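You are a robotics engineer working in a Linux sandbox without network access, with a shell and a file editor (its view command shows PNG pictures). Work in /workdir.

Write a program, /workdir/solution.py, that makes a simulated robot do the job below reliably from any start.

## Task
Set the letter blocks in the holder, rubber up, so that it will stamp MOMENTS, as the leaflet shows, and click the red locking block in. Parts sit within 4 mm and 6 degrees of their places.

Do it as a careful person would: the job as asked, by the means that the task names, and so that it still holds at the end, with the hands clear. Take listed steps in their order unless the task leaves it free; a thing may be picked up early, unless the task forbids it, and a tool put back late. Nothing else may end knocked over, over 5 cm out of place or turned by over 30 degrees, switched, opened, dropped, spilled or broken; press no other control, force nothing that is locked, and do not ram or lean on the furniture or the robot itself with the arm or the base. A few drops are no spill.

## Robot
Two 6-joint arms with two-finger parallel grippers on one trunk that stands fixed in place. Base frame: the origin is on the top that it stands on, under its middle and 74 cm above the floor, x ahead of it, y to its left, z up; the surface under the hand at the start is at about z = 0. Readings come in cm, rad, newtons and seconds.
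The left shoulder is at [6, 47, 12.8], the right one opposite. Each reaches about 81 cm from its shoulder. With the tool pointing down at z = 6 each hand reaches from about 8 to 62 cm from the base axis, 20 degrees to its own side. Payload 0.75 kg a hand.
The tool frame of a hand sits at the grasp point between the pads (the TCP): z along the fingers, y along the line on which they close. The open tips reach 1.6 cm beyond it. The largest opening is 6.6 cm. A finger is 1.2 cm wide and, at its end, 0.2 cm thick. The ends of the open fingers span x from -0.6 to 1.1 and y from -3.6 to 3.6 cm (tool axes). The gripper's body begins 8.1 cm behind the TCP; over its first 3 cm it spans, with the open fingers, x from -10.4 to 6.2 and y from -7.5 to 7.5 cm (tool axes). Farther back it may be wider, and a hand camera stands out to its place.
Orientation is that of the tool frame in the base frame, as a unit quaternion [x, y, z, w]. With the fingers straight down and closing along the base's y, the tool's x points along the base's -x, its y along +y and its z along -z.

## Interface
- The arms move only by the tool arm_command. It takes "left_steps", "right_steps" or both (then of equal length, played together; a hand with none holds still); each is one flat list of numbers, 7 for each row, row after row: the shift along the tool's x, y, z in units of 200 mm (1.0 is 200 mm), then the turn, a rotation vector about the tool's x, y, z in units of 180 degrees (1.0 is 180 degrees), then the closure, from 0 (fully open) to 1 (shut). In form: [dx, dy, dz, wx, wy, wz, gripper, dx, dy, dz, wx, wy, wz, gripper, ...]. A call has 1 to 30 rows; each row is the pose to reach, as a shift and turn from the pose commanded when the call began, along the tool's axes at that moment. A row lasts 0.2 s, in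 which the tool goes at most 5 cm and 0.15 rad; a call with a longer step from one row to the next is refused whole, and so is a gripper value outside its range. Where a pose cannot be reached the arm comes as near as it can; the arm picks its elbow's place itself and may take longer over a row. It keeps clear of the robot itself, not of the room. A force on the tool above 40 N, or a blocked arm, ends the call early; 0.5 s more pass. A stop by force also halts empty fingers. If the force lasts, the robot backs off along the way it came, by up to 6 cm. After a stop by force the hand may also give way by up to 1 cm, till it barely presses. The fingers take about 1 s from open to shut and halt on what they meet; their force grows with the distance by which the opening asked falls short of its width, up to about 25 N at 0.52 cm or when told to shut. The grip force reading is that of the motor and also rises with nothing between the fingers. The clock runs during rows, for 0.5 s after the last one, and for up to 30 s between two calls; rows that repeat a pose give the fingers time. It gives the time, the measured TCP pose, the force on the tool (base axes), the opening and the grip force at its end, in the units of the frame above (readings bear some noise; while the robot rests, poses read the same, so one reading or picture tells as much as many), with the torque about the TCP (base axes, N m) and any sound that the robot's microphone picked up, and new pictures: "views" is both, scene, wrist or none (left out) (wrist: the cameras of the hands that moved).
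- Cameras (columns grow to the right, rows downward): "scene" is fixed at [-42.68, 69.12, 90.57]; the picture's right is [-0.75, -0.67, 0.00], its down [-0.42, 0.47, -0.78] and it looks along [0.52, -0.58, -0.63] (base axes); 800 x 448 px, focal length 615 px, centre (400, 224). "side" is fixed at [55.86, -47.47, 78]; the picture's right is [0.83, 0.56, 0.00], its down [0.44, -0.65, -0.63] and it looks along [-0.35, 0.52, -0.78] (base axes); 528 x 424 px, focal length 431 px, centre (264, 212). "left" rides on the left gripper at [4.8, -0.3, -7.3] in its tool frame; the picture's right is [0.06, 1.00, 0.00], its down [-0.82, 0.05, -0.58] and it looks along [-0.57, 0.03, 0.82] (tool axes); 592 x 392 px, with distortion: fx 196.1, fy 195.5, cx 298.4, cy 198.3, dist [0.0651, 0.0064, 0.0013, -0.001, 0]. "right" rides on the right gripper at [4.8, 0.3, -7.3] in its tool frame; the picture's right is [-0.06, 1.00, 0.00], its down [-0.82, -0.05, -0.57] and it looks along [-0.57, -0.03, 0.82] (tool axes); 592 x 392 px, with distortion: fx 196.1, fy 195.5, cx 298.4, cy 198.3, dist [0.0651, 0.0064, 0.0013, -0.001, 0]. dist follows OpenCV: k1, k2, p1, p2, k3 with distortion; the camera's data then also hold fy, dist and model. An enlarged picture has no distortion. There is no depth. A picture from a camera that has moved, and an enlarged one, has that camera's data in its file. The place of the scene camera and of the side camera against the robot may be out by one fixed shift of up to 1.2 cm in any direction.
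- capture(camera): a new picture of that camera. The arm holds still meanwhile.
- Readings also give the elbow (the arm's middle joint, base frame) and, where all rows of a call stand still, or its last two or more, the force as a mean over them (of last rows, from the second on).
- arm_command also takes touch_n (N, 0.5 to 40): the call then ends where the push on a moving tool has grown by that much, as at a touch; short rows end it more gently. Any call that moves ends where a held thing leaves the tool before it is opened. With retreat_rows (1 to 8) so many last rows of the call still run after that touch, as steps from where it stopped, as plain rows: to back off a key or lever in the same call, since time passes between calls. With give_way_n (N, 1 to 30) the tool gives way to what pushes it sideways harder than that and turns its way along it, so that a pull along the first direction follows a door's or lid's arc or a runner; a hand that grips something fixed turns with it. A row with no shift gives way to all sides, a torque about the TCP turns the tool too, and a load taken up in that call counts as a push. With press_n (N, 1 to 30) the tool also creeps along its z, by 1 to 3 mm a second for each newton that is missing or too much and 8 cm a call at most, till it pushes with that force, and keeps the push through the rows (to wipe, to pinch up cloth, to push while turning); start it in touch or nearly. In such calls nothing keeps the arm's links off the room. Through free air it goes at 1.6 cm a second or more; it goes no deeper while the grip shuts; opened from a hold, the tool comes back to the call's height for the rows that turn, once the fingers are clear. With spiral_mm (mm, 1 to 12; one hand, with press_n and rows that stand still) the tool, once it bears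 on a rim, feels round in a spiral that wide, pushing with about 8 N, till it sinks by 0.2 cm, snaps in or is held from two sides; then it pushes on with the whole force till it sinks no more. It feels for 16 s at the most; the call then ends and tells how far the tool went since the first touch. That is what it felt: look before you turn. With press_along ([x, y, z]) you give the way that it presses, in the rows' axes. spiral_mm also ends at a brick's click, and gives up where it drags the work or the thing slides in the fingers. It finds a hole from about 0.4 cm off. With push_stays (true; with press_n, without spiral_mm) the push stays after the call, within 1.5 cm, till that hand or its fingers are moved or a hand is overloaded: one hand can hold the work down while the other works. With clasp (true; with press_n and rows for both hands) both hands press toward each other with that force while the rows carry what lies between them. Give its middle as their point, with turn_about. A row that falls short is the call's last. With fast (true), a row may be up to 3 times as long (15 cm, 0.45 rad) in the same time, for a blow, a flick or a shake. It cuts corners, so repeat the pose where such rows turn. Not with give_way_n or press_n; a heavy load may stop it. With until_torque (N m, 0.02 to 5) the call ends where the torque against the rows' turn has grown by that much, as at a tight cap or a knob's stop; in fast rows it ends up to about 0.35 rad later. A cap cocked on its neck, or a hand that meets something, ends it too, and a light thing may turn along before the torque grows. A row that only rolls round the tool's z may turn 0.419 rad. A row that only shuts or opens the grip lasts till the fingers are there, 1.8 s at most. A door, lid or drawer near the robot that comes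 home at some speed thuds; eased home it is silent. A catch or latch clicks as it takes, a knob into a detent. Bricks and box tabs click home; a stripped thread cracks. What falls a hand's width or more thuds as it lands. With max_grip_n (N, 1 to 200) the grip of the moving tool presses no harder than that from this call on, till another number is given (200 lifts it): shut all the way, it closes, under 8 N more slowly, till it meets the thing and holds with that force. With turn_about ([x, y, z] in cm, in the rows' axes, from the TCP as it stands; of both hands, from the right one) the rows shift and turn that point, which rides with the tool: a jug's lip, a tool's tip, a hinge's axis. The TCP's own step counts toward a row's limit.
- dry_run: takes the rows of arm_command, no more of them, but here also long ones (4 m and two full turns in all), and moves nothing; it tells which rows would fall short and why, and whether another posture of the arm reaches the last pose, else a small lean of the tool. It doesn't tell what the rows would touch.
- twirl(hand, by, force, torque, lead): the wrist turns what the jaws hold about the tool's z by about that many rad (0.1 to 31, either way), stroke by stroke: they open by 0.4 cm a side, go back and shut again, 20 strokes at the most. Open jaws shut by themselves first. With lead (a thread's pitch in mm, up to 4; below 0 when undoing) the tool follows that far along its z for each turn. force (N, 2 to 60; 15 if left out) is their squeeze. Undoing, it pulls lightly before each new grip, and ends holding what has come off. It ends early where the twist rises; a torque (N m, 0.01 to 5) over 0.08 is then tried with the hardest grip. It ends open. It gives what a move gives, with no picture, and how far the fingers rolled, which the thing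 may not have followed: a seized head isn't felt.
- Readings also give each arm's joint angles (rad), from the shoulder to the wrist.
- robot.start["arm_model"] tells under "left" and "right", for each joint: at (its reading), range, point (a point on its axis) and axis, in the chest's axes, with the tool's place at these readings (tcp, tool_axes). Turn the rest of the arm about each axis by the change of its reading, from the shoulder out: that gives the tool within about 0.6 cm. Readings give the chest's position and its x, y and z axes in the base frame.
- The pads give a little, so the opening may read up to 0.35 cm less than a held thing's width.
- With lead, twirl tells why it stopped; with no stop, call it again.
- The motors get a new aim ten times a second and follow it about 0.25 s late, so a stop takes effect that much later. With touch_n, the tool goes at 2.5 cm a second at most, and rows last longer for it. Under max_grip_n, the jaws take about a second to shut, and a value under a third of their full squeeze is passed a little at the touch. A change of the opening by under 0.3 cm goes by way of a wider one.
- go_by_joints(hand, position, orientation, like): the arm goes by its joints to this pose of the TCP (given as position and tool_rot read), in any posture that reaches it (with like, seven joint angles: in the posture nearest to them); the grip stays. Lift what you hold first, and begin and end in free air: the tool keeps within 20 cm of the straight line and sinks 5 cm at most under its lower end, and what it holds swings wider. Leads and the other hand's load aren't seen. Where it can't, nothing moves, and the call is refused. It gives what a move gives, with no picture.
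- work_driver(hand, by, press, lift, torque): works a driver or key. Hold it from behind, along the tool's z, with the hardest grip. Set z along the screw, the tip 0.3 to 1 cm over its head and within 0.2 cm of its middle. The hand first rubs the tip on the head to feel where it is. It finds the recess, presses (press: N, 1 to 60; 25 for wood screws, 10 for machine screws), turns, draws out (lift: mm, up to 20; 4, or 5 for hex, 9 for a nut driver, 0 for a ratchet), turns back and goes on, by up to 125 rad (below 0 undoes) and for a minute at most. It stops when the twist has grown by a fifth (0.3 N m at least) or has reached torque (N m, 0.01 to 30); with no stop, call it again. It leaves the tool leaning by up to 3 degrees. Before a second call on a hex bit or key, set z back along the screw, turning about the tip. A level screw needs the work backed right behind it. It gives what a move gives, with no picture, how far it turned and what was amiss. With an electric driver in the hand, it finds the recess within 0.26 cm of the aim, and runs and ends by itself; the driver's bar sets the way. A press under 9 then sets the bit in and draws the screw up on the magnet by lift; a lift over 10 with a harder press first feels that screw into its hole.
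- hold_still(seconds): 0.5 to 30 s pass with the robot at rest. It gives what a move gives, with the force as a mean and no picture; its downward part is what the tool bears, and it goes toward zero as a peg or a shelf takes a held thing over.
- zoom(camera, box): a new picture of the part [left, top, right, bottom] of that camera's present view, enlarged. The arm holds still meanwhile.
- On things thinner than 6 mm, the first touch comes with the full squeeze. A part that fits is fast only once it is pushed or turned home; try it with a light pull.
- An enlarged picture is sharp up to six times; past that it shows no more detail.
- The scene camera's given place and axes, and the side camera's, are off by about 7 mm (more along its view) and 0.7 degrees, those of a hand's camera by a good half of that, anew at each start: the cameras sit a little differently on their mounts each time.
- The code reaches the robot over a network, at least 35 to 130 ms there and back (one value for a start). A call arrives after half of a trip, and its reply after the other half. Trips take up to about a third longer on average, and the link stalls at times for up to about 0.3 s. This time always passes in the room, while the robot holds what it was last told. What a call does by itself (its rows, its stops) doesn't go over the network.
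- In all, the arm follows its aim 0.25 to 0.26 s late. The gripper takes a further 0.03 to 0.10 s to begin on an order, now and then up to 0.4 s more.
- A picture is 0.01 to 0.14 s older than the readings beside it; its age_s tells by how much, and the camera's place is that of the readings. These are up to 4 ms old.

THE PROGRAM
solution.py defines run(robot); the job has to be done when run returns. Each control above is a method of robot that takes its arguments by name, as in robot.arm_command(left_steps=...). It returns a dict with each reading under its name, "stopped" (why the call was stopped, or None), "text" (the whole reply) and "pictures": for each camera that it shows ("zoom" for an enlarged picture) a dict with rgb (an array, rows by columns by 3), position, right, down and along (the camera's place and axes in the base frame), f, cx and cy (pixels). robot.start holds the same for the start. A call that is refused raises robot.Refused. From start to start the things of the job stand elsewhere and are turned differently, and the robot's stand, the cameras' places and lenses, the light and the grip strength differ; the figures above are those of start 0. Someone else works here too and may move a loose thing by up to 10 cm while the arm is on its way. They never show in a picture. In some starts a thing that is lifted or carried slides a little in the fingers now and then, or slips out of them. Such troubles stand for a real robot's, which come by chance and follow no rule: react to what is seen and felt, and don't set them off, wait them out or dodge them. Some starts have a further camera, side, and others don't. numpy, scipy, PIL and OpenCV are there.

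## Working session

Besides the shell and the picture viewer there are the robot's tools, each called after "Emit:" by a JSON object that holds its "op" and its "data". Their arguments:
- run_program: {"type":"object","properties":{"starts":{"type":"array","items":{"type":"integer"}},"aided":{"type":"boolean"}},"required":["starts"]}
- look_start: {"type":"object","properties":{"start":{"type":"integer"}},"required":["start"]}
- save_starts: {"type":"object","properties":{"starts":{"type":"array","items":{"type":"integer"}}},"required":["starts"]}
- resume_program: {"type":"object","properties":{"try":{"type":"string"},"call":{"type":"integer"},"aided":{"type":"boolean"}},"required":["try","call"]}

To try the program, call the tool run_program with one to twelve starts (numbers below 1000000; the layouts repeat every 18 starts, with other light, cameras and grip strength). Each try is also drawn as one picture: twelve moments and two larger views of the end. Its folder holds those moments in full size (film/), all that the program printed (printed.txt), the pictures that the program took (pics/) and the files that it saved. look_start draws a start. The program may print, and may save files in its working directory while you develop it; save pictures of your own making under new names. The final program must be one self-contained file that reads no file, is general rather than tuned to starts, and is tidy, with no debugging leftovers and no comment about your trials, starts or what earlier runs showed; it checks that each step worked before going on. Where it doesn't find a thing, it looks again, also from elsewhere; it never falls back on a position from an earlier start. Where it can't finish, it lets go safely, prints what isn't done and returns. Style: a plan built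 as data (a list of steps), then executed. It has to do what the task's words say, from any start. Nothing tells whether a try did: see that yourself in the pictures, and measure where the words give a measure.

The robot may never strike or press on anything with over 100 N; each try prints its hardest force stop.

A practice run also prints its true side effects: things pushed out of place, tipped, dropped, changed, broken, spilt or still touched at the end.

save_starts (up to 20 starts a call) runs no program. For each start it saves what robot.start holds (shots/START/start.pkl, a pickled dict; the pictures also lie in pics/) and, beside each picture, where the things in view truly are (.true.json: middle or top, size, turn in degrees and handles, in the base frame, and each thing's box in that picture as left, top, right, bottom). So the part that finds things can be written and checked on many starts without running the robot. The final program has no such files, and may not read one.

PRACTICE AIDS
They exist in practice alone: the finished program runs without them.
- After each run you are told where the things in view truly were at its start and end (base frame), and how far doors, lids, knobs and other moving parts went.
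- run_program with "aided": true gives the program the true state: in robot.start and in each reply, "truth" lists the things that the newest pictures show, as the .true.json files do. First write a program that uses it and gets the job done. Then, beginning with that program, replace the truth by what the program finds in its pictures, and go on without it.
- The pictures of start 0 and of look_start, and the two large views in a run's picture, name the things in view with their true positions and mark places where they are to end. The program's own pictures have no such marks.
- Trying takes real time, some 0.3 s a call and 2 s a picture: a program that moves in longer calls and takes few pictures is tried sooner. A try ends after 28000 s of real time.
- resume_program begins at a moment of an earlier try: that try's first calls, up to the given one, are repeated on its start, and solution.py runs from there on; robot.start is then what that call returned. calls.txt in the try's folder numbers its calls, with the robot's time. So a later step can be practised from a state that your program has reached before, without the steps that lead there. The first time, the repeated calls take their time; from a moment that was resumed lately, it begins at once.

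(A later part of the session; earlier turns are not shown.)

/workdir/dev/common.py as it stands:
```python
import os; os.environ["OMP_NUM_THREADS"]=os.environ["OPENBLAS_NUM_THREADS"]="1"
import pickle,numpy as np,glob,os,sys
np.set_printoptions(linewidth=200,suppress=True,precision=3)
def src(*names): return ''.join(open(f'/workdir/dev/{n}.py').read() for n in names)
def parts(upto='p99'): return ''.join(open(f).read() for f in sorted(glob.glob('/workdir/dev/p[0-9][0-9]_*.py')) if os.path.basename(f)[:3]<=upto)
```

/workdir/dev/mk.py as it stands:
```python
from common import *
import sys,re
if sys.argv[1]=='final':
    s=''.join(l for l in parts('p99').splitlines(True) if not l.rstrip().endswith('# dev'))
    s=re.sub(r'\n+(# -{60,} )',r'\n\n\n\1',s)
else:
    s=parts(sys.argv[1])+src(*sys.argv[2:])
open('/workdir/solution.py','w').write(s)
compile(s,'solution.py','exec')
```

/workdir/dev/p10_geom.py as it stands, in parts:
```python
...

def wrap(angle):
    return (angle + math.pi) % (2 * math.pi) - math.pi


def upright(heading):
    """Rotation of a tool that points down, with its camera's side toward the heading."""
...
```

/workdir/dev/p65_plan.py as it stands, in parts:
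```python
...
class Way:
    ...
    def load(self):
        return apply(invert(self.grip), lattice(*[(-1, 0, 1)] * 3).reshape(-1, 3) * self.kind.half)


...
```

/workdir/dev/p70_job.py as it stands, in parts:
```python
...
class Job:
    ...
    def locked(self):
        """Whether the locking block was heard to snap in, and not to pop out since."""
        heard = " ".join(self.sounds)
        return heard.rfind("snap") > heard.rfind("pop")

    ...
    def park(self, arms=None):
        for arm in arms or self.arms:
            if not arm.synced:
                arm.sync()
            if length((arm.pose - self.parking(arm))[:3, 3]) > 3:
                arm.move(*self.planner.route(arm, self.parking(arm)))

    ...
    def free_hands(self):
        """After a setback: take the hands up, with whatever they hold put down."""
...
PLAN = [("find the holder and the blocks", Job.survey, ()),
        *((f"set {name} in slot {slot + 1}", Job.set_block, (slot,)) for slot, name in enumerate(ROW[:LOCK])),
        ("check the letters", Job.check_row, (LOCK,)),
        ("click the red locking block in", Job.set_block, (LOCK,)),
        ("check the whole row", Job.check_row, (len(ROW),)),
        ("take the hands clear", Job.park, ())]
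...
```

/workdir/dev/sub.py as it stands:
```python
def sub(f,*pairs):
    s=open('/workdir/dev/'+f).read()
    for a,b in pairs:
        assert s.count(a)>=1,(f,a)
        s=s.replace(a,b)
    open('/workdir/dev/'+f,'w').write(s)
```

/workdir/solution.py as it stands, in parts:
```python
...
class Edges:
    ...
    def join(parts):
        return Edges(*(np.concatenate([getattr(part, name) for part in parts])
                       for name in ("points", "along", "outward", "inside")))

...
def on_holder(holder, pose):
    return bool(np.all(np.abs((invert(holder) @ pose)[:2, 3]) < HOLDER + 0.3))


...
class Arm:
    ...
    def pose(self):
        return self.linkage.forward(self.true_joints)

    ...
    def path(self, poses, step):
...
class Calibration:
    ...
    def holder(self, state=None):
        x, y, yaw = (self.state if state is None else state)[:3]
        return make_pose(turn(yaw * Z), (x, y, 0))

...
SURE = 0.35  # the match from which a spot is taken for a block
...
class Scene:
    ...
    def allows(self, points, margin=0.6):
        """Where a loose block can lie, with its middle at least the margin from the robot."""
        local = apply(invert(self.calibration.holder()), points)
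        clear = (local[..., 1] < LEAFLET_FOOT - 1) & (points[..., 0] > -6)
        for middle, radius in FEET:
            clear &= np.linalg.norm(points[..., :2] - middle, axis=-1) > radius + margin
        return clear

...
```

```bash
cd /workdir/dev; cat p70_job.py
```

```text
# ---------------------------------------------------------------- the job

# Views of the table for the left hand, mirrored for the right: x, y, z, heading and lean in degrees.
SURVEY = [(31, 41, 22, 85, -5), (31, 25, 22, 85, 5), (31, 13, 21, 70, 5), (17, 7, 22, 65, 0), (16, 29, 24, 80, 10)]
SURVEY_CHANGES = [(4, -4, -3, -25, 10), (-4, 4, -3, 25, -10)]


class Job:
    def __init__(self, robot):
        self.sounds = []
        self.arms = [Arm(robot, name, self.sounds) for name in ("left", "right")]
        self.calibration = Calibration(self.arms)
        self.scene = Scene(self.calibration)
        self.planner = Planner(self.arms, self.scene)
        self.held, self.mistaken = None, []

    @property
    def locked(self):
        """Whether the locking block was heard to snap in, and not to pop out since."""
        heard = " ".join(self.sounds)
        return heard.rfind("snap") > heard.rfind("pop")

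    # -------- moving about

    @staticmethod
    def parking(arm):
        return make_pose(upright(arm.side * 90 * DEG), (27, arm.side * 44, 22))

    def park(self, arms=None):
        for arm in arms or self.arms:
            if not arm.synced:
                arm.sync()
            if length((arm.pose - self.parking(arm))[:3, 3]) > 3:
                arm.move(*self.planner.route(arm, self.parking(arm)))

    def travel(self, arm, goal):
        self.park([other for other in self.arms if other is not arm])
        arm.move(*self.planner.route(arm, goal, self.held.load if self.held else None))

    def withdraw(self, arm):
        """Take the hand up, clear of the things on the table."""
        rise = 9.5 - arm.pose[2, 3]
        if rise > 0.5:
            for poses in ([backed(arm.pose, min(rise, STANDOFF))], [shifted(arm.pose, rise * Z)], [backed(arm.pose, 4)]):
                poses = [shifted(arm.pose, min(rise, 2.5) * Z)] * arm.holding + poses
                if arm.path(poses, 1.5):
                    return arm.move(*poses, step=1.5, touching=True)

    def go_to_view(self, place, faces=(), eyes=()):
        """Bring a hand's camera to look at a place, at one of the faces and not from the earlier eyes; gives the arm."""
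        for arm, tool in self.planner.views(place, faces, eyes)[:20]:
            try:
                self.travel(arm, tool)
                return arm
            except NoWay:
                continue
        raise NoWay("there is no way to look at a block closely")

    # -------- looking

    def survey(self, attempt=0):
        """Look over the whole table for the holder and the loose blocks; later attempts look from more places."""
        self.park()
        pictures, views = [], list(SURVEY)
        if attempt > 1:
            views += list(np.add(SURVEY[::-1], SURVEY_CHANGES[attempt % 2]))
        for arm in self.arms:
            arm.grip(OPEN_GAP)
            for x, y, z, heading, lean in views:
                try:
                    self.travel(arm, make_pose(turn(lean * DEG * Y) @ upright(arm.side * heading * DEG), (x, arm.side * y, z)))
                except NoWay:
                    continue
                pictures.append(arm.look())
            if not self.scene.surveyed:
                arm.whiten([picture for picture in pictures if picture.arm is arm])
        supports = [0]
        if self.scene.surveyed:
            self.calibration.relax(0.5)
            for picture in pictures:
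                picture.boxes = self.scene.row()
            supports = [self.calibration.observe_holder(picture).support for picture in pictures]
        if np.percentile(supports, 65) < 0.45:
            supports = self.calibration.start_afresh(pictures)
        if np.percentile(supports, 65) < 0.45:
            raise Setback("the holder is not in sight")
        self.scene.surveyed = True
        for picture in pictures:
            picture.arm.locate(picture)
            picture.boxes = self.scene.row() + [POST]
        self.scene.spots = spot_blocks(pictures, self.calibration.holder(), self.scene.allows)
        note("survey", np.round(supports, 2), self.calibration.state[:3].round(2), *[f"{s.best[0].name}:{s.best[1]:.2f}{s.best[2][:2, 3].round().astype(int)}" for s in self.scene.spots if s.best[1] > 0.25])  # dev

    def examine(self, spot, kind):
        """Look at a spot closely, from more sides till its block shows its marked face; tell if it is of this kind."""
        pose, eyes, plain, faces, found = spot.guesses[kind][1], [], [], [], None
        holder = self.calibration.holder()
        least = 1.25 if on_holder(holder, pose) else 0
        for _ in range(5):
            place = pose[:3, 3] if found else self.scene.resting_point(pose)
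            picture = self.go_to_view(place, faces, eyes).look(place, 4.8)
            picture.boxes = self.scene.row()
            eyes.append(picture.eye)
            fits = recognise(picture, kind, place, 2.0)
            note("examine", kind.name, picture.arm.name, place.round(1), [(f.kind.name, round(f.merit, 2), round(f.support, 2), round(tilt_of(f.pose) / DEG), top_face(f.pose).astype(int).tolist()) for f in fits[:3]], fit=fits[0] if fits else None, picture=picture)  # dev
            fits = [fit for fit in fits if fit.score > least]
            if not fits:
                if found or len(eyes) > 1:
                    break
                continue
            found, marked = read_marks(picture, fits, plain)
            pose = found.pose
            unseen = [face for face in FACES @ pose[:3, :3].T if face[2] > -0.5 and all(face @ other < 0.7 for other in plain)]
            if marked and found.support > 0.5 or not unseen or on_holder(holder, pose):
                break
            faces = [face for face in unseen if face @ pose[:3, 2] > 0.7] or unseen
        if found:
            spot.guesses = {found.kind: (1.0, pose)}
        else:
            self.scene.spots.remove(spot)
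        return found is not None and found.kind is kind

    def find(self, kind):
        """A spot with a loose block of this kind, looked at closely; one that lies on the holder comes first."""
        def rank(spot):
            merit, pose = spot.guesses[kind]
            tried = any(other is kind and length((pose - place)[:2, 3]) < 1.5 for other, place in self.mistaken)
            return tried, merit < SURE or not on_holder(self.calibration.holder(), pose), -min(merit, 0.6), pose[1, 3]

        spots = [spot for spot in self.scene.spots if spot.guesses.get(kind, (-1,))[0] > max(spot.best[1] - 0.3, -0.2)]
        for spot in sorted(spots, key=rank)[:3]:
            merit, pose = spot.guesses[kind]
            if self.examine(spot, kind):
                return spot
            self.mistaken.append((kind, pose))
            if merit > 0.45:
                break
        raise Setback(f"{kind.name} is not in sight")

    def follow_up(self, arm, kind, pose, doubt):
        """See again where a loose block lies, before the hand comes nearer."""
        picture, spread = arm.look(pose[:3, 3], 3.4), [doubt, doubt, doubt, 0.03, 0.03, 0.04]
        fit = refit(picture, kind, pose, spread)
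        if fit.support < 0.5:
            _, guess = Patch(picture, pose[:3, 3], 1.2).match(kind, pose[:3, :3])
            fit = max(fit, refit(picture, kind, guess, spread), key=lambda one: one.score)
        note("follow", round(fit.merit, 2), round(fit.support, 2), difference(fit.pose, pose)[:3].round(2), (difference(fit.pose, pose)[3:] / DEG).round(1), fit=fit, picture=picture)  # dev
        if fit.merit < 0.4 or fit.support < 0.35:
            raise Setback(f"{kind.name} is no longer where it was")
        return fit.pose

    def measure_grip(self, picture):
        """See how the held block sits in the fingers; tell whether the picture shows that."""
        way, axes = self.held, np.kron(np.eye(2), picture.tool[:3, :3])
        if not way.arm.holding:
            raise Setback(f"{way.kind.name} has slipped out of the fingers")
        pose = picture.tool @ invert(way.grip)
        picture.boxes = []
        fit = refit(picture, way.kind, pose, axes @ np.diag([0.25, 0.08, 0.25, 0.02, 0.08, 0.02]) ** 2 @ axes.T)
        if fit.merit < 0.5 or fit.support < 0.45:
            patch = Patch(picture, pose[:3, 3], 1.5)
            _, guess = max((patch.match(way.kind, turn(angle * DEG * picture.tool[:3, 1]) @ pose[:3, :3])
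                            for angle in range(-45, 46, 5)), key=lambda one: one[0])
            other = refit(picture, way.kind, guess, axes @ np.diag([0.5, 0.1, 0.6, 0.03, 0.12, 0.03]) ** 2 @ axes.T)
            fit = max(fit, other, key=lambda one: one.score)
        note("grip", round(fit.merit, 2), round(fit.support, 2), (axes.T @ difference(fit.pose, pose) / np.repeat([1, DEG], 3)).round(2), fit=fit, picture=picture)  # dev
        seen = fit.merit > 0.3 and fit.support > 0.3
        if seen:
            way.grip = invert(fit.pose) @ picture.tool
        return seen

    def sight_holder(self, picture, boxes):
        """The holder's pose as this picture shows it."""
        picture.boxes = boxes + self.scene.loose()
        self.calibration.relax(0.15)
        fit = self.calibration.observe_holder(picture)
        note("holder", round(fit.support, 2), fit.count, difference(fit.pose, self.calibration.holder())[:3].round(2), (difference(fit.pose, self.calibration.holder())[3:] / DEG).round(1), holder=fit, picture=picture)  # dev
        if fit.support < 0.35:
            raise Setback("the holder is not where it was")
        return fit.pose

    def sight_seated(self, picture, holder, slot, boxes=()):
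        """Tell whether the picture shows a slot's block sitting in the channel, and note how far along it is."""
        kind, pose = KINDS[ROW[slot]], self.scene.seated[slot]
        picture.boxes = [*self.scene.row(but=slot), *boxes, (holder @ BENCH[1][0] @ make_pose(position=-0.1 * Z), BENCH[1][1])]
        fit = refit(picture, kind, holder @ pose, [0.2, 0.2, 0.15, 0.03, 0.03, 0.02])
        error = difference(invert(holder) @ fit.pose, self.scene.seat(slot))
        note("seated", kind.name, round(fit.merit, 2), round(fit.support, 2), error[:3].round(2), (error[3:] / DEG).round(1), fit=fit, picture=picture)  # dev
        sits = fit.merit > 0.25 and fit.support > 0.35 and np.abs(error[1:3]).max() < 0.4 and length(error[3:]) < 6 * DEG
        if sits:
            self.scene.seated[slot] = shifted(self.scene.seat(slot), error[0] * X)
        return sits

    def confirm(self, slots, arm=None):
        """Check from above that these blocks sit in their slots, first with the given arm as it stands."""
        eyes = []
        for _ in range(3):
            place = apply(self.calibration.holder(), np.mean([self.scene.seat(slot)[:3, 3] for slot in slots], axis=0))
            picture = arm.look(place, 7) if arm else self.go_to_view(place, [Z], eyes).look(place, 20)
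            holder = self.sight_holder(picture, self.scene.row())
            self.sight_seated(picture, holder, LOCK) if LOCK in slots else None  # dev
            slots = [slot for slot in slots if not (self.locked if slot == LOCK else self.sight_seated(picture, holder, slot))]
            if not slots:
                return
            arm, eyes = None, eyes + [picture.eye]
        for slot in slots:
            del self.scene.seated[slot]
        raise Setback(f"{ROW[slots[0]]} does not sit in its slot")

    # -------- handling a block

    def take(self, way, spot):
        arm, pose = way.arm, way.pose
        self.travel(arm, backed(pose @ way.grip, STANDOFF))
        arm.grip(way.opening)
        for distance, doubt in ((2.2, 0.35), (0, 0.15), (0, 0.15)):
            if way.squarely:
                pose = self.follow_up(arm, way.kind, pose, doubt)
            else:
                self.sight_holder(arm.look(pose[:3, 3], 20), self.scene.row())
            arm.settle(backed(pose @ way.grip, distance), 0.12)
        arm.grip(0)
        note("took", arm.gap, difference(arm.pose, pose @ way.grip)[:3].round(2))  # dev
        if not arm.holding or way.squarely and not -0.3 < arm.gap - way.width < 0.25:
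            raise Setback(f"{way.kind.name} is not held properly")
        self.scene.spots.remove(spot)
        self.held = replace(way, pose=pose)
        self.withdraw(arm)

    def let_go(self):
        way, self.held = self.held, None
        way.arm.grip(way.opening)
        self.withdraw(way.arm)

    def put_down(self):
        """Stand the held block at its resting place; gives its new spot."""
        way, arm = self.held, self.held.arm
        tool = way.rest @ way.grip
        self.travel(arm, backed(tool, STANDOFF))
        arm.move(shifted(tool, 2.5 * Z), step=2.0)
        if way.squarely:
            self.measure_grip(arm.look((arm.pose @ invert(way.grip))[:3, 3], 3.4))
        rest = tool @ invert(way.grip)
        tool = shifted(tool, (way.kind.lowest(way.rest) - way.kind.lowest(rest)) * Z)
        arm.settle(shifted(tool, 0.7 * Z), 0.15)
        arm.move(tool, step=0.5, touching=True)
        spot = Spot({way.kind: (1.0, settled(way.kind, rest))})
        self.let_go()
        self.scene.spots.append(spot)
        return spot

    def seat(self, slot):
        """Put the held block into the channel, one edge first, and slide it to its place."""
        way, arm, kind = self.held, self.held.arm, self.held.kind
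        holder = self.calibration.holder()

        def tool(x, across, height, roll=ENTRY_ROLL):
            return holder @ in_channel(kind, x, across, height, roll) @ way.grip

        def block():
            return invert(holder) @ arm.pose @ invert(way.grip)

        def height():
            return block()[2, 3] - kind.half[2]

        def sight(field):
            nonlocal holder
            pose = arm.pose @ invert(way.grip)
            picture = arm.look(pose[:3, 3], field)
            holder = self.sight_holder(picture, self.scene.row() + [(pose, kind.half + 0.3)])
            if not self.measure_grip(picture) or not suits_channel(kind, way.grip):
                raise Setback(f"{kind.name} has slid in the fingers")
            return picture

        x = self.scene.landing(slot)
        aside = 0 if slot + 1 in self.scene.seated else 0.7
        self.travel(arm, tool(x - aside, 0.25, RIM + 2.7))
        sight(20)
        if not aside:
            arm.settle(tool(x, 0.25, RIM + 2.0), 0.05)
        for attempt in range(5):
            arm.settle(tool(x - aside, 0.25, RIM + 0.6), 0.15)
            picture = sight(6)
            if slot - 1 in self.scene.seated:
                self.sight_seated(picture, holder, slot - 1, [kind.box(arm.pose @ invert(way.grip))])
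            x = self.scene.landing(slot) + 0.07 * attempt * (slot == LOCK)
            arm.settle(tool(x, 0.25, RIM + 0.25), 0.06)
            note("entry", (difference(arm.pose, tool(x, 0.25, RIM + 0.25)) / np.repeat([1, DEG], 3)).round(2), arm.force)  # dev
            arm.move(tool(x, 0.25, RIM - 0.5), tool(x, -0.3, RIM - 0.5), tool(x, -0.3, RIM - 0.85, ENTRY_ROLL / 3),
                     step=0.25, touching=True)
            note("in", block()[:3, 3].round(2), (turn_vector(block()[:3, :3]) / DEG).round(1), arm.force)  # dev
            if height() < RIM - 0.35:
                across = block()[1, 3] + 0.08
                arm.move(tool(x, across, FLOOR, 0), step=0.4, touching=True)
                note("down", block()[:3, 3].round(2), arm.force)  # dev
                if height() < FLOOR + 0.55:
                    break
            arm.move(tool(x, 0.25, RIM + 0.6), step=0.5, touching=True)
        else:
            raise Setback(f"{kind.name} does not go into the channel")
        home = self.scene.seat(slot)[0, 3] + (-0.3 if slot == LOCK else 0.3)
        arm.move(tool(home, across, FLOOR, 0), step=0.3, touching=True)
        note("home", (block()[:3, 3] - self.scene.seat(slot)[:3, 3]).round(2), (turn_vector(block()[:3, :3]) / DEG).round(1), arm.force)  # dev
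        if slot == LOCK:
            self.click(arm, tool(max(home, block()[0, 3] - 0.1), across, FLOOR, 0))
        else:
            arm.move(tool(block()[0, 3] - LAST_GAP * (slot + 1 == LOCK), across, FLOOR, 0), touching=True)
        self.scene.seated[slot] = self.scene.seat(slot)
        self.let_go()

    def click(self, arm, tool):
        """Press the seated locking block down, harder each time, till it clicks."""
        for force in (7, 11, 15, 19, 24, 30):
            if not self.locked:
                arm.move(tool, touching=True, push=-force * Z)
                note("press", force, "".join(self.sounds), arm.force, difference(arm.pose, tool)[:3].round(2))  # dev
                arm.move(arm.pose if self.locked else tool, touching=True)
        if not self.locked:
            raise Setback("the locking block does not click")

    def set_block(self, slot):
        """Find a slot's block and bring it to its seat, by way of the board where it has to be turned or handed over."""
        if slot in self.scene.seated:
            return self.confirm([slot])
        kind = KINDS[ROW[slot]]
        spot = self.find(kind)
        for _ in range(5):
            way = self.planner.choose(kind, spot.best[2], spot, slot)
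            note("way", kind.name, way.arm.name, round(way.cost, 1), round(math.acos(min(1, -(way.pose @ way.grip)[2, 2])) / DEG), None if way.rest is None else way.rest[:2, 3].round(1))  # dev
            self.take(way, spot)
            if way.rest is None:
                self.seat(slot)
                return self.confirm([slot], way.arm)
            spot = self.put_down()
            if not self.examine(spot, kind):
                break
        raise Setback(f"{kind.name} did not come to lie as it should")

    def check_row(self, count):
        """See that the first count blocks still sit in their slots, and set again any that was found out of it."""
        for slot in range(count):
            if slot not in self.scene.seated:
                self.set_block(slot)
        for slots in np.array_split(range(count), 3):
            self.confirm(slots.tolist())

    def free_hands(self):
        """After a setback: take the hands up, with whatever they hold put down."""
        if self.held and self.locked and self.held.kind.name == "red":
            self.scene.seated[LOCK], self.held = self.scene.seat(LOCK), None
        if self.held and not self.held.arm.holding:
            self.held = None
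        for arm in self.arms:
            if arm.closure == 1 and not (self.held and self.held.arm is arm):
                arm.grip(min(max(arm.gap, 3) + PLAY, OPEN_GAP))
            self.withdraw(arm)
            if not arm.synced:
                arm.sync()
        if self.held:
            self.held = self.planner.way_out(self.held)
            self.put_down()


PLAN = [("find the holder and the blocks", Job.survey, ()),
        *((f"set {name} in slot {slot + 1}", Job.set_block, (slot,)) for slot, name in enumerate(ROW[:LOCK])),
        ("check the letters", Job.check_row, (LOCK,)),
        ("click the red locking block in", Job.set_block, (LOCK,)),
        ("check the whole row", Job.check_row, (len(ROW),)),
        ("take the hands clear", Job.park, ())]
ATTEMPTS = 8


def attempt_step(job, title, action, arguments):
    """Try a step, and again after a fresh look round if it fails; tell whether it got done."""
    for attempt in range(ATTEMPTS):
        try:
            if attempt:
                job.free_hands()
                job.survey(attempt)
            action(job, *arguments)
            return True
        except Setback as setback:
            print(f"{title}: {setback}")
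    return False


def run(robot):
    job = Job(robot)
    for index, step in enumerate(PLAN):
        if not attempt_step(job, *step):
            try:
                job.free_hands()
                job.park()
            except Setback as setback:
                print(f"take the hands clear: {setback}")
            print("Not done:", "; ".join(title for title, _, _ in PLAN[index:-1]))
            return
```

```bash
cd /workdir/dev; cat > e13.py <<'EOF'
import sys
sys.path.insert(0,'/workdir/dev')
from sub import sub
sub('p70_job.py',
("""            return tried, merit < SURE or not on_holder(self.calibration.holder(), pose), -min(merit, 0.6), pose[1, 3]
""","""            in_the_way = merit >= SURE and on_holder(self.calibration.holder(), pose)
            return tried, not in_the_way, -min(merit - 0.2 * (not self.scene.allows(pose[:3, 3], 1.6)), 0.6), pose[1, 3]
"""),
("""ATTEMPTS = 8
""","""ATTEMPTS = 8
FAULTS = (Setback, ValueError, ArithmeticError, cv2.error)
"""),
("""        except Setback as setback:
            print(f"{title}: {setback}")
    return False
""","""        except FAULTS as fault:
            print(f"{title}: {fault}")
    return False


def give_up(job, steps):
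    \"\"\"Put down whatever is held, take the hands clear and tell which steps are left.\"\"\"
    for _ in range(3):
        try:
            job.free_hands()
            job.park()
            break
        except FAULTS as fault:
            print(f"let go: {fault}")
    print("Not done:", "; ".join(title for title, _, _ in steps))
"""),
("""            try:
                job.free_hands()
                job.park()
            except Setback as setback:
                print(f"take the hands clear: {setback}")
            print("Not done:", "; ".join(title for title, _, _ in PLAN[index:-1]))
            return
""","""            return give_up(job, PLAN[index:])
    print("Done: the row stamps MOMENTS and is locked.")
"""))
EOF
python e13.py; python mk.py final; tail -48 /workdir/solution.py; awk 'length>135' /workdir/solution.py | wc -l; grep -n "note(\|# dev" /workdir/solution.py
python - <<'EOF'
import ast,re
s=open('/workdir/solution.py').read()
t=ast.parse(s)
names=set()
for n in ast.walk(t):
    if isinstance(n,(ast.FunctionDef,ast.ClassDef)): names.add(n.name)
    if isinstance(n,ast.Assign):
        for tg in n.targets:
            for m in ast.walk(tg):
                if isinstance(m,ast.Name): names.add(m.id)
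                if isinstance(m,ast.Attribute): names.add(m.attr)
    if isinstance(n,(ast.Import,ast.ImportFrom)):
        for a in n.names: names.add(a.name)
for nm in sorted(names):
    if len(re.findall(r'\b'+re.escape(nm)+r'\b',s))<2: print('unused',nm)
EOF
```

```text
                arm.sync()
        if self.held:
            self.held = self.planner.way_out(self.held)
            self.put_down()


PLAN = [("find the holder and the blocks", Job.survey, ()),
        *((f"set {name} in slot {slot + 1}", Job.set_block, (slot,)) for slot, name in enumerate(ROW[:LOCK])),
        ("check the letters", Job.check_row, (LOCK,)),
        ("click the red locking block in", Job.set_block, (LOCK,)),
        ("check the whole row", Job.check_row, (len(ROW),)),
        ("take the hands clear", Job.park, ())]
ATTEMPTS = 8
FAULTS = (Setback, ValueError, ArithmeticError, cv2.error)


def attempt_step(job, title, action, arguments):
    """Try a step, and again after a fresh look round if it fails; tell whether it got done."""
    for attempt in range(ATTEMPTS):
        try:
            if attempt:
                job.free_hands()
                job.survey(attempt)
            action(job, *arguments)
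            return True
        except FAULTS as fault:
            print(f"{title}: {fault}")
    return False


def give_up(job, steps):
    """Put down whatever is held, take the hands clear and tell which steps are left."""
    for _ in range(3):
        try:
            job.free_hands()
            job.park()
            break
        except FAULTS as fault:
            print(f"let go: {fault}")
    print("Not done:", "; ".join(title for title, _, _ in steps))


def run(robot):
    job = Job(robot)
    for index, step in enumerate(PLAN):
        if not attempt_step(job, *step):
            return give_up(job, PLAN[index:])
    print("Done: the row stamps MOMENTS and is locked.")
0
unused numpy
unused run
unused wrap
```

```bash
cd /workdir/dev; cat > e14.py <<'EOF'
import sys
sys.path.insert(0,'/workdir/dev')
from sub import sub
sub('p10_geom.py',("""def wrap(angle):
    return (angle + math.pi) % (2 * math.pi) - math.pi


""",""))
EOF
python e14.py; python mk.py final; grep -n "wrap" /workdir/solution.py; md5sum /workdir/solution.py; cp /workdir/solution.py /workdir/dev/final_a.py
```

```text
f2866a4ab849bcdea7b180b816aab137  /workdir/solution.py
```

Emit:
{"op": "run_program", "data": {"starts": [1008,1009,1010,1011,1012,1013]}}

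```text
start 1008: the program ran to its end; ended at 588 s after 274 calls; force stops 0; side effects: none; picture: runs/027_start1008/film.png
truly, at the start (base frame, cm): pink letter block middle [41.2, -10.0, 2.0], turned 141.0 degrees; yellow letter block middle [35.2, -8.0, 2.0], turned 76.0 degrees; pink letter block middle [23.0, 25.3, 2.0], turned -119.0 degrees; green letter block middle [35.7, -31.1, 2.0], turned 131.0 degrees; blue letter block middle [12.1, -8.0, 1.4], turned -3.0 degrees; orange letter block middle [38.2, -18.8, 2.0], turned -98.0 degrees; white letter block middle [31.3, 6.9, 2.0], turned 62.0 degrees; red locking block middle [45.3, -2.4, 1.3], turned 89.0 degrees; purple letter block middle [36.0, 2.5, 2.0], turned -95.0 degrees; blue project board middle [30.0, -1.0, 0.7], turned -90.0 degrees; letter stamp holder middle [25.5, -1.0, 1.8], turned -90.0 degrees; grey letter block middle [30.0, -21.0, 2.0], turned -78.0 degrees; title stamp leaflet middle [58.6, 3.5, 13.3], turned -91.0 degrees
truly, at the end (base frame, cm): pink letter block middle [25.3, -9.7, 3.2], turned -90.0 degrees; yellow letter block middle [25.4, -6.8, 3.2], turned -90.0 degrees; pink letter block middle [25.4, -3.9, 3.2], turned -90.0 degrees; green letter block middle [25.4, -1.3, 3.2], turned -90.0 degrees; blue letter block middle [25.3, 1.1, 3.2], turned -90.0 degrees; orange letter block middle [25.3, 3.5, 3.2], turned -90.0 degrees; white letter block middle [25.4, 5.7, 3.2], turned -90.0 degrees; red locking block middle [25.4, 8.1, 3.1], turned 90.0 degrees; grey letter block middle [30.0, -21.0, 2.0], turned -78.0 degrees; folded cream baby top middle [40.2, 73.6, 3.4], turned -89.0 degrees; folded blue baby top middle [40.4, 73.8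, 1.4], turned -91.0 degrees; cream keepsake tray middle [40.2, 74.0, 1.3], turned -90.0 degrees; green twine spool middle [61.5, 54.0, 2.5], turned 90.0 degrees; pink twine spool middle [62.5, -55.0, 2.5], turned 90.0 degrees
Done: the row stamps MOMENTS and is locked.

start 1009: the program ran to its end; ended at 771 s after 348 calls; force stops 0; side effects: none; picture: runs/027_start1009/film.png
truly, at the start (base frame, cm): pink letter block middle [5.6, -24.3, 1.8], turned 178.0 degrees; yellow letter block middle [5.7, 16.6, 1.8], turned 88.0 degrees; pink letter block middle [22.0, 24.1, 2.0], turned -176.0 degrees; green letter block middle [24.7, -10.6, 2.0], turned 168.0 degrees; blue letter block middle [13.0, 30.6, 2.0], turned -77.0 degrees; orange letter block middle [21.9, -39.5, 1.4], turned -160.0 degrees; white letter block middle [12.8, -34.9, 1.6], turned 43.0 degrees; red locking block middle [35.7, 12.6, 1.0], turned 166.0 degrees; title stamp leaflet middle [48.0, -1.0, 13.3], turned -90.0 degrees; grey letter block middle [20.0, -21.0, 2.0], turned -78.0 degrees; purple letter block middle [26.0, 2.5, 2.0], turned -95.0 degrees; blue project board middle [20.0, -1.0, 0.7], turned -90.0 degrees; letter stamp holder middle [15.5, -1.0, 1.8], turned -90.0 degrees
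truly, at the end (base frame, cm): pink letter block middle [15.4, -9.7, 3.2], turned -90.0 degrees; yellow letter block middle [15.4, -6.8, 3.2], turned -90.0 degrees; pink letter block middle [15.4, -3.9, 3.2], turned -90.0 degrees; green letter block middle [15.4, -1.2, 3.2], turned -90.0 degrees; blue letter block middle [15.4, 1.1, 3.2], turned -90.0 degrees; orange letter block middle [15.4, 3.5, 3.2], turned -90.0 degrees; white letter block middle [15.4, 5.7, 3.2], turned -90.0 degrees; red locking block middle [15.4, 8.2, 3.1], turned 90.0 degrees; grey letter block middle [20.0, -21.0, 2.0], turned -78.0 degrees; green twine spool middle [51.5, 54.0, 2.5], turned 90.0 degrees; pink twine spool middle [52.5, -55.0, 2.5], turned 90.0 degrees; folded cream baby top middle [30.2, 73.6, 3.4], turned -89.0 degrees; folded blue baby top middle [30.4, 73.8, 1.4], turned -91.0 degrees; cream keepsake tray middle [30.2, 74.0, 1.3], turned -90.0 degrees
Done: the row stamps MOMENTS and is locked.

start 1010: the program ran to its end; ended at 689 s after 332 calls; force stops 0; side effects: none; picture: runs/027_start1010/film.png
truly, at the start (base frame, cm): pink letter block middle [33.1, -34.8, 1.7], turned 167.0 degrees; yellow letter block middle [35.5, 25.2, 2.0], turned -73.0 degrees; pink letter block middle [29.9, 23.8, 2.0], turned -60.0 degrees; green letter block middle [33.4, -15.7, 2.0], turned -93.0 degrees; blue letter block middle [25.1, 18.3, 2.0], turned 39.0 degrees; orange letter block middle [44.3, 9.0, 1.8], turned 75.0 degrees; white letter block middle [19.7, -13.1, 2.0], turned 14.0 degrees; red locking block middle [14.0, -1.0, 1.3], turned -12.0 degrees; grey letter block middle [30.0, -21.0, 2.0], turned -78.0 degrees; letter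 stamp holder middle [25.5, -1.0, 1.8], turned -90.0 degrees; purple letter block middle [36.0, 2.5, 2.0], turned -95.0 degrees; blue project board middle [30.0, -1.0, 0.7], turned -90.0 degrees; title stamp leaflet middle [58.0, -1.0, 13.3], turned -90.0 degrees
truly, at the end (base frame, cm): pink letter block middle [25.4, -9.6, 3.2], turned -90.0 degrees; yellow letter block middle [25.4, -6.7, 3.2], turned 90.0 degrees; pink letter block middle [25.4, -3.8, 3.2], turned -90.0 degrees; green letter block middle [25.4, -1.2, 3.2], turned -90.0 degrees; blue letter block middle [25.4, 1.2, 3.2], turned -90.0 degrees; orange letter block middle [25.4, 3.6, 3.2], turned -90.0 degrees; white letter block middle [25.4, 5.8, 3.2], turned -90.0 degrees; red locking block middle [25.4, 8.2, 3.1], turned 90.0 degrees; grey letter block middle [30.0, -21.0, 2.0], turned -78.0 degrees; folded cream baby top middle [40.3, 73.6, 3.4], turned -89.0 degrees; folded blue baby top middle [40.4, 73.8, 1.4], turned -91.0 degrees; cream keepsake tray middle [40.2, 74.0, 1.3], turned -90.0 degrees; green twine spool middle [61.5, 54.0, 2.5], turned 90.0 degrees; pink twine spool middle [62.5, -55.0, 2.5], turned 90.0 degrees
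set S in slot 7: S is no longer where it was
Done: the row stamps MOMENTS and is locked.

start 1011: the program ran to its end; ended at 598 s after 281 calls; force stops 0; side effects: none; picture: runs/027_start1011/film.png
truly, at the start (base frame, cm): pink letter block middle [18.2, -6.3, 2.0], turned -47.0 degrees; yellow letter block middle [10.7, 27.8, 1.4], turned -21.0 degrees; pink letter block middle [28.9, 27.6, 1.7], turned -44.0 degrees; green letter block middle [42.7, -21.0, 2.0], turned 61.0 degrees; blue letter block middle [15.1, 6.2, 1.7], turned -91.0 degrees; orange letter block middle [27.9, 9.9, 2.0], turned -106.0 degrees; white letter block middle [41.7, 11.9, 2.0], turned 167.0 degrees; red locking block middle [41.2, -1.6, 1.9], turned 116.0 degrees; purple letter block middle [36.0, -2.5, 2.0], turned -95.0 degrees; blue project board middle [30.0, -6.0, 0.7], turned -90.0 degrees; letter stamp holder middle [25.5, -6.0, 1.8], turned -90.0 degrees; title stamp leaflet middle [58.2, -5.2, 13.3], turned -89.0 degrees; grey letter block middle [30.0, -26.0, 2.0], turned -78.0 degrees; green twine spool middle [61.5, 49.0, 2.5], turned 90.0 degrees
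truly, at the end (base frame, cm): pink letter block middle [25.4, -14.6, 3.2], turned -90.0 degrees; yellow letter block middle [25.4, -11.7, 3.2], turned 90.0 degrees; pink letter block middle [25.4, -8.8, 3.2], turned -90.0 degrees; green letter block middle [25.4, -6.1, 3.2], turned -90.0 degrees; blue letter block middle [25.4, -3.8, 3.2], turned -90.0 degrees; orange letter block middle [25.4, -1.4, 3.2], turned -90.0 degrees; white letter block middle [25.4, 0.8, 3.2], turned -90.0 degrees; red locking block middle [25.4, 3.3, 3.1], turned 90.0 degrees; grey letter block middle [30.0, -26.0, 2.0], turned -78.0 degrees; folded cream baby top middle [40.3, 68.6, 3.4], turned -89.0 degrees; folded blue baby top middle [40.4, 68.8, 1.4], turned -91.0 degrees; cream keepsake tray middle [40.2, 69.0, 1.3], turned -90.0 degrees; green twine spool middle [61.5, 49.0, 2.5], turned 90.0 degrees; pink twine spool middle [62.5, -60.0, 2.5], turned 90.0 degrees; letter stamp holder middle [25.4, -5.9, 1.8], turned -90.0 degrees; blue project board middle [30.0, -6.0, 0.7], turned -90.0 degrees
Done: the row stamps MOMENTS and is locked.

start 1012: the program ran to its end; ended at 698 s after 311 calls; force stops 0; side effects: none; picture: runs/027_start1012/film.png
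truly, at the start (base frame, cm): pink letter block middle [46.2, -11.6, 2.0], turned 106.0 degrees; yellow letter block middle [48.1, 1.2, 2.0], turned 162.0 degrees; pink letter block middle [20.6, 21.1, 1.8], turned -11.0 degrees; green letter block middle [47.6, -22.0, 2.0], turned -52.0 degrees; blue letter block middle [45.8, 19.8, 2.0], turned -80.0 degrees; orange letter block middle [46.1, 14.6, 2.0], turned 65.0 degrees; white letter block middle [15.9, -0.5, 1.4], turned 23.0 degrees; red locking block middle [35.7, 28.2, 1.0], turned -67.0 degrees; letter stamp holder middle [30.5, -6.0, 1.8], turned -90.0 degrees; blue project board middle [35.0, -6.0, 0.7], turned -90.0 degrees; purple letter block middle [41.0, -2.5, 2.0], turned -95.0 degrees; grey letter block middle [35.0, -26.0, 2.0], turned -78.0 degrees; title stamp leaflet middle [63.4, -7.4, 13.3], turned -91.0 degrees
truly, at the end (base frame, cm): pink letter block middle [30.4, -14.6, 3.2], turned -90.0 degrees; yellow letter block middle [30.4, -11.7, 3.2], turned 90.0 degrees; pink letter block middle [30.4, -8.8, 3.2], turned -90.0 degrees; green letter block middle [30.4, -6.1, 3.2], turned -90.0 degrees; blue letter block middle [30.4, -3.8, 3.2], turned -90.0 degrees; orange letter block middle [30.4, -1.4, 3.2], turned -90.0 degrees; white letter block middle [30.4, 0.8, 3.2], turned -90.0 degrees; red locking block middle [30.4, 3.3, 3.1], turned 89.0 degrees; grey letter block middle [35.0, -26.0, 2.0], turned -78.0 degrees; folded cream baby top middle [45.2, 68.6, 3.4], turned -89.0 degrees; folded blue baby top middle [45.4, 68.8, 1.4], turned -91.0 degrees; cream keepsake tray middle [45.2, 69.0, 1.3], turned -90.0 degrees; letter stamp holder middle [30.4, -5.9, 1.8], turned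 -90.0 degrees; green twine spool middle [66.5, 49.0, 2.5], turned 90.0 degrees; blue project board middle [35.0, -6.0, 0.7], turned -90.0 degrees
Done: the row stamps MOMENTS and is locked.

start 1013: the program ran to its end; ended at 578 s after 282 calls; force stops 0; side effects: none; picture: runs/027_start1013/film.png
truly, at the start (base frame, cm): pink letter block middle [6.6, 7.5, 2.0], turned -95.0 degrees; yellow letter block middle [8.8, -14.0, 2.0], turned -81.0 degrees; pink letter block middle [12.5, 29.6, 2.0], turned -34.0 degrees; green letter block middle [4.9, -9.5, 1.7], turned -163.0 degrees; blue letter block middle [8.7, -0.7, 2.0], turned 76.0 degrees; orange letter block middle [29.7, 20.5, 2.0], turned -78.0 degrees; white letter block middle [23.4, -29.8, 2.0], turned -86.0 degrees; red locking block middle [23.8, -6.5, 1.9], turned -158.0 degrees; title stamp leaflet middle [47.8, -0.8, 13.3], turned -88.0 degrees; purple letter block middle [26.0, 2.5, 2.0], turned -95.0 degrees; grey letter block middle [20.0, -21.0, 2.0], turned -78.0 degrees; blue project board middle [20.0, -1.0, 0.7], turned -90.0 degrees; letter stamp holder middle [15.5, -1.0, 1.8], turned -90.0 degrees
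truly, at the end (base frame, cm): pink letter block middle [15.4, -9.7, 3.2], turned -90.0 degrees; yellow letter block middle [15.4, -6.8, 3.2], turned 90.0 degrees; pink letter block middle [15.4, -3.9, 3.2], turned -90.0 degrees; green letter block middle [15.4, -1.2, 3.2], turned -90.0 degrees; blue letter block middle [15.4, 1.1, 3.2], turned 90.0 degrees; orange letter block middle [15.4, 3.6, 3.2], turned -90.0 degrees; white letter block middle [15.4, 5.8, 3.2], turned -90.0 degrees; red locking block middle [15.4, 8.2, 3.1], turned -91.0 degrees; grey letter block middle [20.0, -21.0, 2.0], turned -78.0 degrees; green twine spool middle [51.5, 54.0, 2.5], turned 90.0 degrees; pink twine spool middle [52.5, -55.0, 2.5], turned 90.0 degrees; folded cream baby top middle [30.2, 73.6, 3.4], turned -89.0 degrees; folded blue baby top middle [30.4, 73.8, 1.4], turned -91.0 degrees; cream keepsake tray middle [30.2, 74.0, 1.3], turned -90.0 degrees
Done: the row stamps MOMENTS and is locked.
```

View /workdir/runs/027_start1010/film.png

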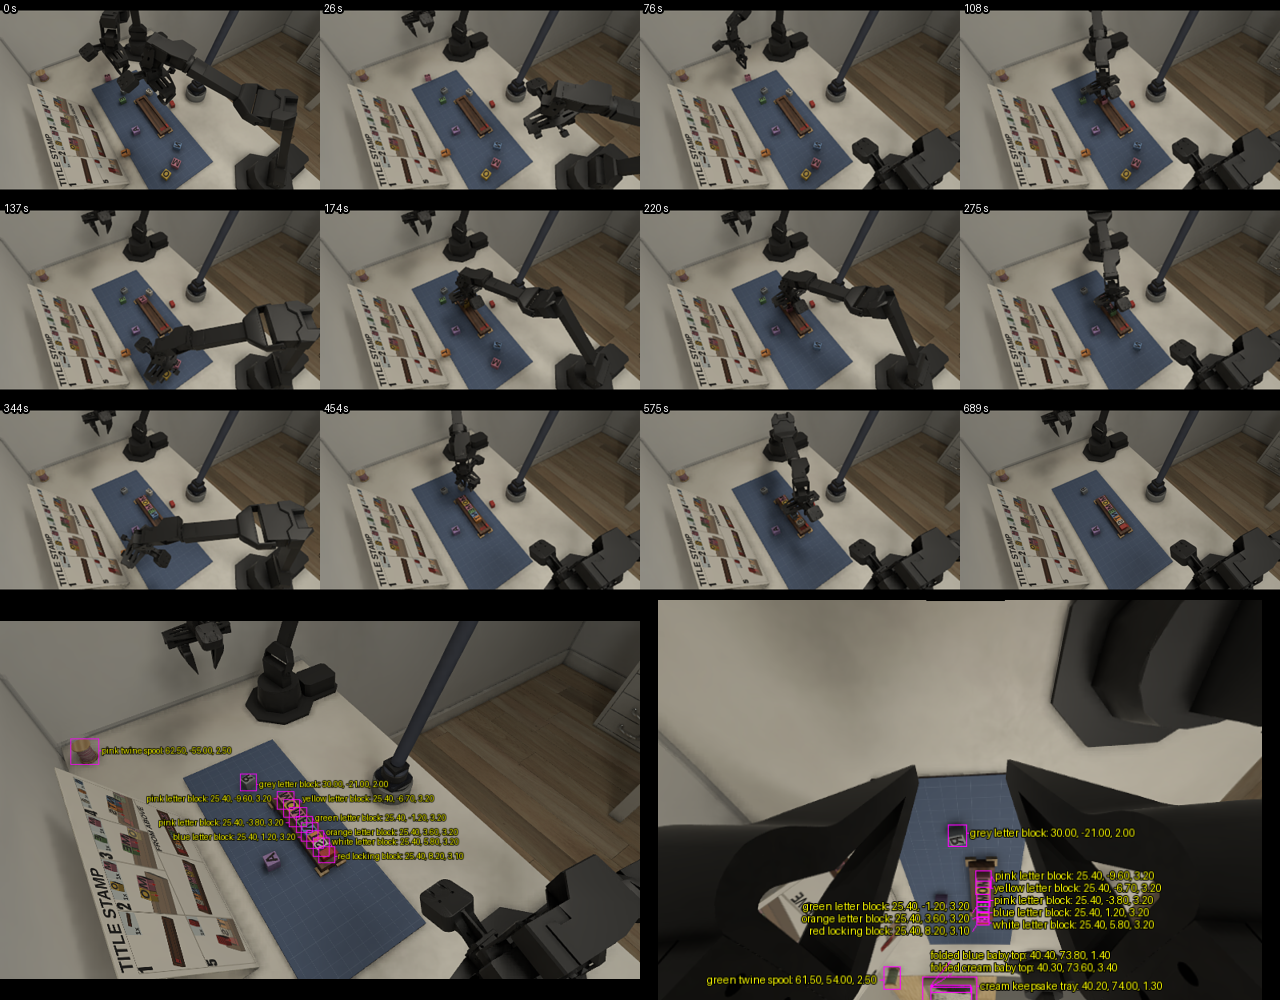

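```bash
cd /workdir/runs/027_start1010; ls; ls film; grep -n "snap\|pop\|thud" calls.txt | head; tail -5 calls.txt | cut -c1-250
```

```text
calls.txt
film
film.png
pics
printed.txt
solution.py
00_0s.png
01_26s.png
02_76s.png
03_108s.png
04_137s.png
05_174s.png
06_220s.png
07_275s.png
08_344s.png
09_454s.png
10_575s.png
11_689s.png
328 683.0 s arm_command
329 683.1 s zoom
330 685.5 s arm_command
331 685.5 s zoom
332 689.4 s arm_command
```

```bash
cd /workdir/dev; cat tr.py; cat rec.py; ls ../runs | tail -40 | tr '\n' ' '; python - <<'EOF'
import json,glob
f=sorted(glob.glob('/workdir/shots/0/pics/*.true.json'))[0]
d=json.load(open(f)); print(json.dumps(d)[:1500])
EOF
```

```text
from common import *
run,name=sys.argv[1:3]; log=pickle.load(open(f'../runs/{run}/log.pkl','rb')); last=None
for i in range(int(sys.argv[3]),min(int(sys.argv[4]),len(log))):
    n,a,r=log[i]
    if not isinstance(r,dict): print(i,r); continue
    T=[(np.round(t['centre'],1).tolist(),t['yaw'],t['tilt']) for t in r.get('truth',[]) if t['name'].startswith(name)]
    if T and T!=last: print(i,n,T); last=T


NOTES = []
CLOCK = [None]


def note(*words, fit=None, holder=None, picture=None):
    log = CLOCK[0].log if CLOCK[0] else []
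    text = f"[{len(log) - 1}] " + " ".join(str(word) for word in words).replace("np.float64", "").replace("'", "")
    shown = fit or holder
    if shown is not None and picture is not None:
        model = fit.kind.edges if fit else bench_edges
        edges = model(apply(invert(shown.pose), picture.eye), 10)
        points = apply(shown.pose, edges.points)
        NOTES.append((text, len(log) - 1, picture.project(points[picture.sees(points)]).astype(np.float32), shown.pose, (picture.arm.name, picture.arm.balance, picture.pose, picture.tool, picture.gap, picture.boxes)))
    else:
        NOTES.append((text, len(log) - 1, None, None, None))


class Recorder:
    def __init__(self, robot):
        self._robot, self.start, self.Refused, self.log = robot, robot.start, robot.Refused, [("start", {}, robot.start)]

    def __getattr__(self, name):
        def call(**arguments):
            try:
                reply = getattr(self._robot, name)(**arguments)
            except self.Refused as refusal:
                self.log.append((name, arguments, str(refusal)))
                raise
            self.log.append((name, arguments, reply))
            return reply
        return call


plain_run = run


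def run(robot):
    import pickle, builtins
    np.set_printoptions(linewidth=200, suppress=True, precision=3)
    robot = CLOCK[0] = Recorder(robot)
    globals()["print"] = lambda *words: (note("PRINT", *words), builtins.print(f"[{len(robot.log) - 1}]", *words))
    try:
        plain_run(robot)
    finally:
        builtins.print("sounds:", *[f"{i}:{r['heard']}" for i, (_, _, r) in enumerate(robot.log) if isinstance(r, dict) and r.get("heard")])
        pickle.dump(robot.log, open("log.pkl", "wb"))
        pickle.dump(NOTES, open("notes.pkl", "wb"))
        open("notes.txt", "w").write("\n".join(one[0] for one in NOTES) + "\n")
017_start0 017_start10 017_start14 017_start2 017_start3 017_start8 018_start0 019_start0 020_start1 020_start13 020_start4 020_start5 021_start0 022_start0 022_start12 022_start15 022_start2 022_start6 022_start7 023_start7 024_start10 024_start14 024_start16 024_start17 024_start7 024_start9 025_start118 025_start119 025_start128 025_start137 026_start118 026_start128 026_start137 026_start143 027_start1008 027_start1009 027_start1010 027_start1011 027_start1012 027_start1013 {"time_s": 0.0, "things": [{"name": "pink letter block", "centre": [41.2, -10.0, 2.0], "size": [3.1, 3.0, 2.8], "yaw": 141.0, "tilt": 0, "foot_top_z": [0.6, 3.5], "box": [113, 138, 155, 168]}, {"name": "yellow letter block", "centre": [35.2, -8.0, 2.0], "size": [2.7, 3.0, 2.8], "yaw": 76.0, "tilt": 0, "foot_top_z": [0.6, 3.5], "box": [113, 98, 152, 131]}, {"name": "pink letter block", "centre": [23.0, 25.3, 2.0], "size": [3.1, 3.0, 2.8], "yaw": -119.0, "tilt": 0, "foot_top_z": [0.6, 3.5], "box": [371, -4, 421, 49]}, {"name": "green letter block", "centre": [35.7, -31.1, 2.0], "size": [2.2, 3.0, 2.8], "yaw": 131.0, "tilt": 0, "foot_top_z": [0.6, 3.5]}, {"name": "blue letter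 block", "centre": [12.1, -8.0, 1.4], "size": [2.5, 3.0, 2.8], "yaw": -3.0, "tilt": 0, "foot_top_z": [0.0, 2.9]}, {"name": "orange letter block", "centre": [38.2, -18.8, 2.0], "size": [2.4, 3.0, 2.8], "yaw": -98.0, "tilt": 0, "foot_top_z": [0.6, 3.5], "box": [23, 112, 77, 144]}, {"name": "white letter block", "centre": [31.3, 6.9, 2.0], "size": [2.0, 3.0, 2.8], "yaw": 62.0, "tilt": 0, "foot_top_z": [0.6, 3.5], "box": [229, 79, 255, 111]}, {"name": "red locking block", "centre": [45.3, -2.4, 1.3], "size": [2.0, 3.0, 2.5], "yaw": 89.0, "tilt": 0, "foot_top_z": [0.0, 2.5]}, {"name": "grey letter block", "centre": [30.0, -21.0, 2.0], "size": [2.4, 3.0, 2.8], "yaw": -78.0, "tilt": 0, "foot_top_z": [0.6, 3.5], "box": [-45, 22, 16, 67]}, {"name": "letter stamp holder", "centre": [25.5, -1.0, 1.8], "size": [22.8, 5.
```

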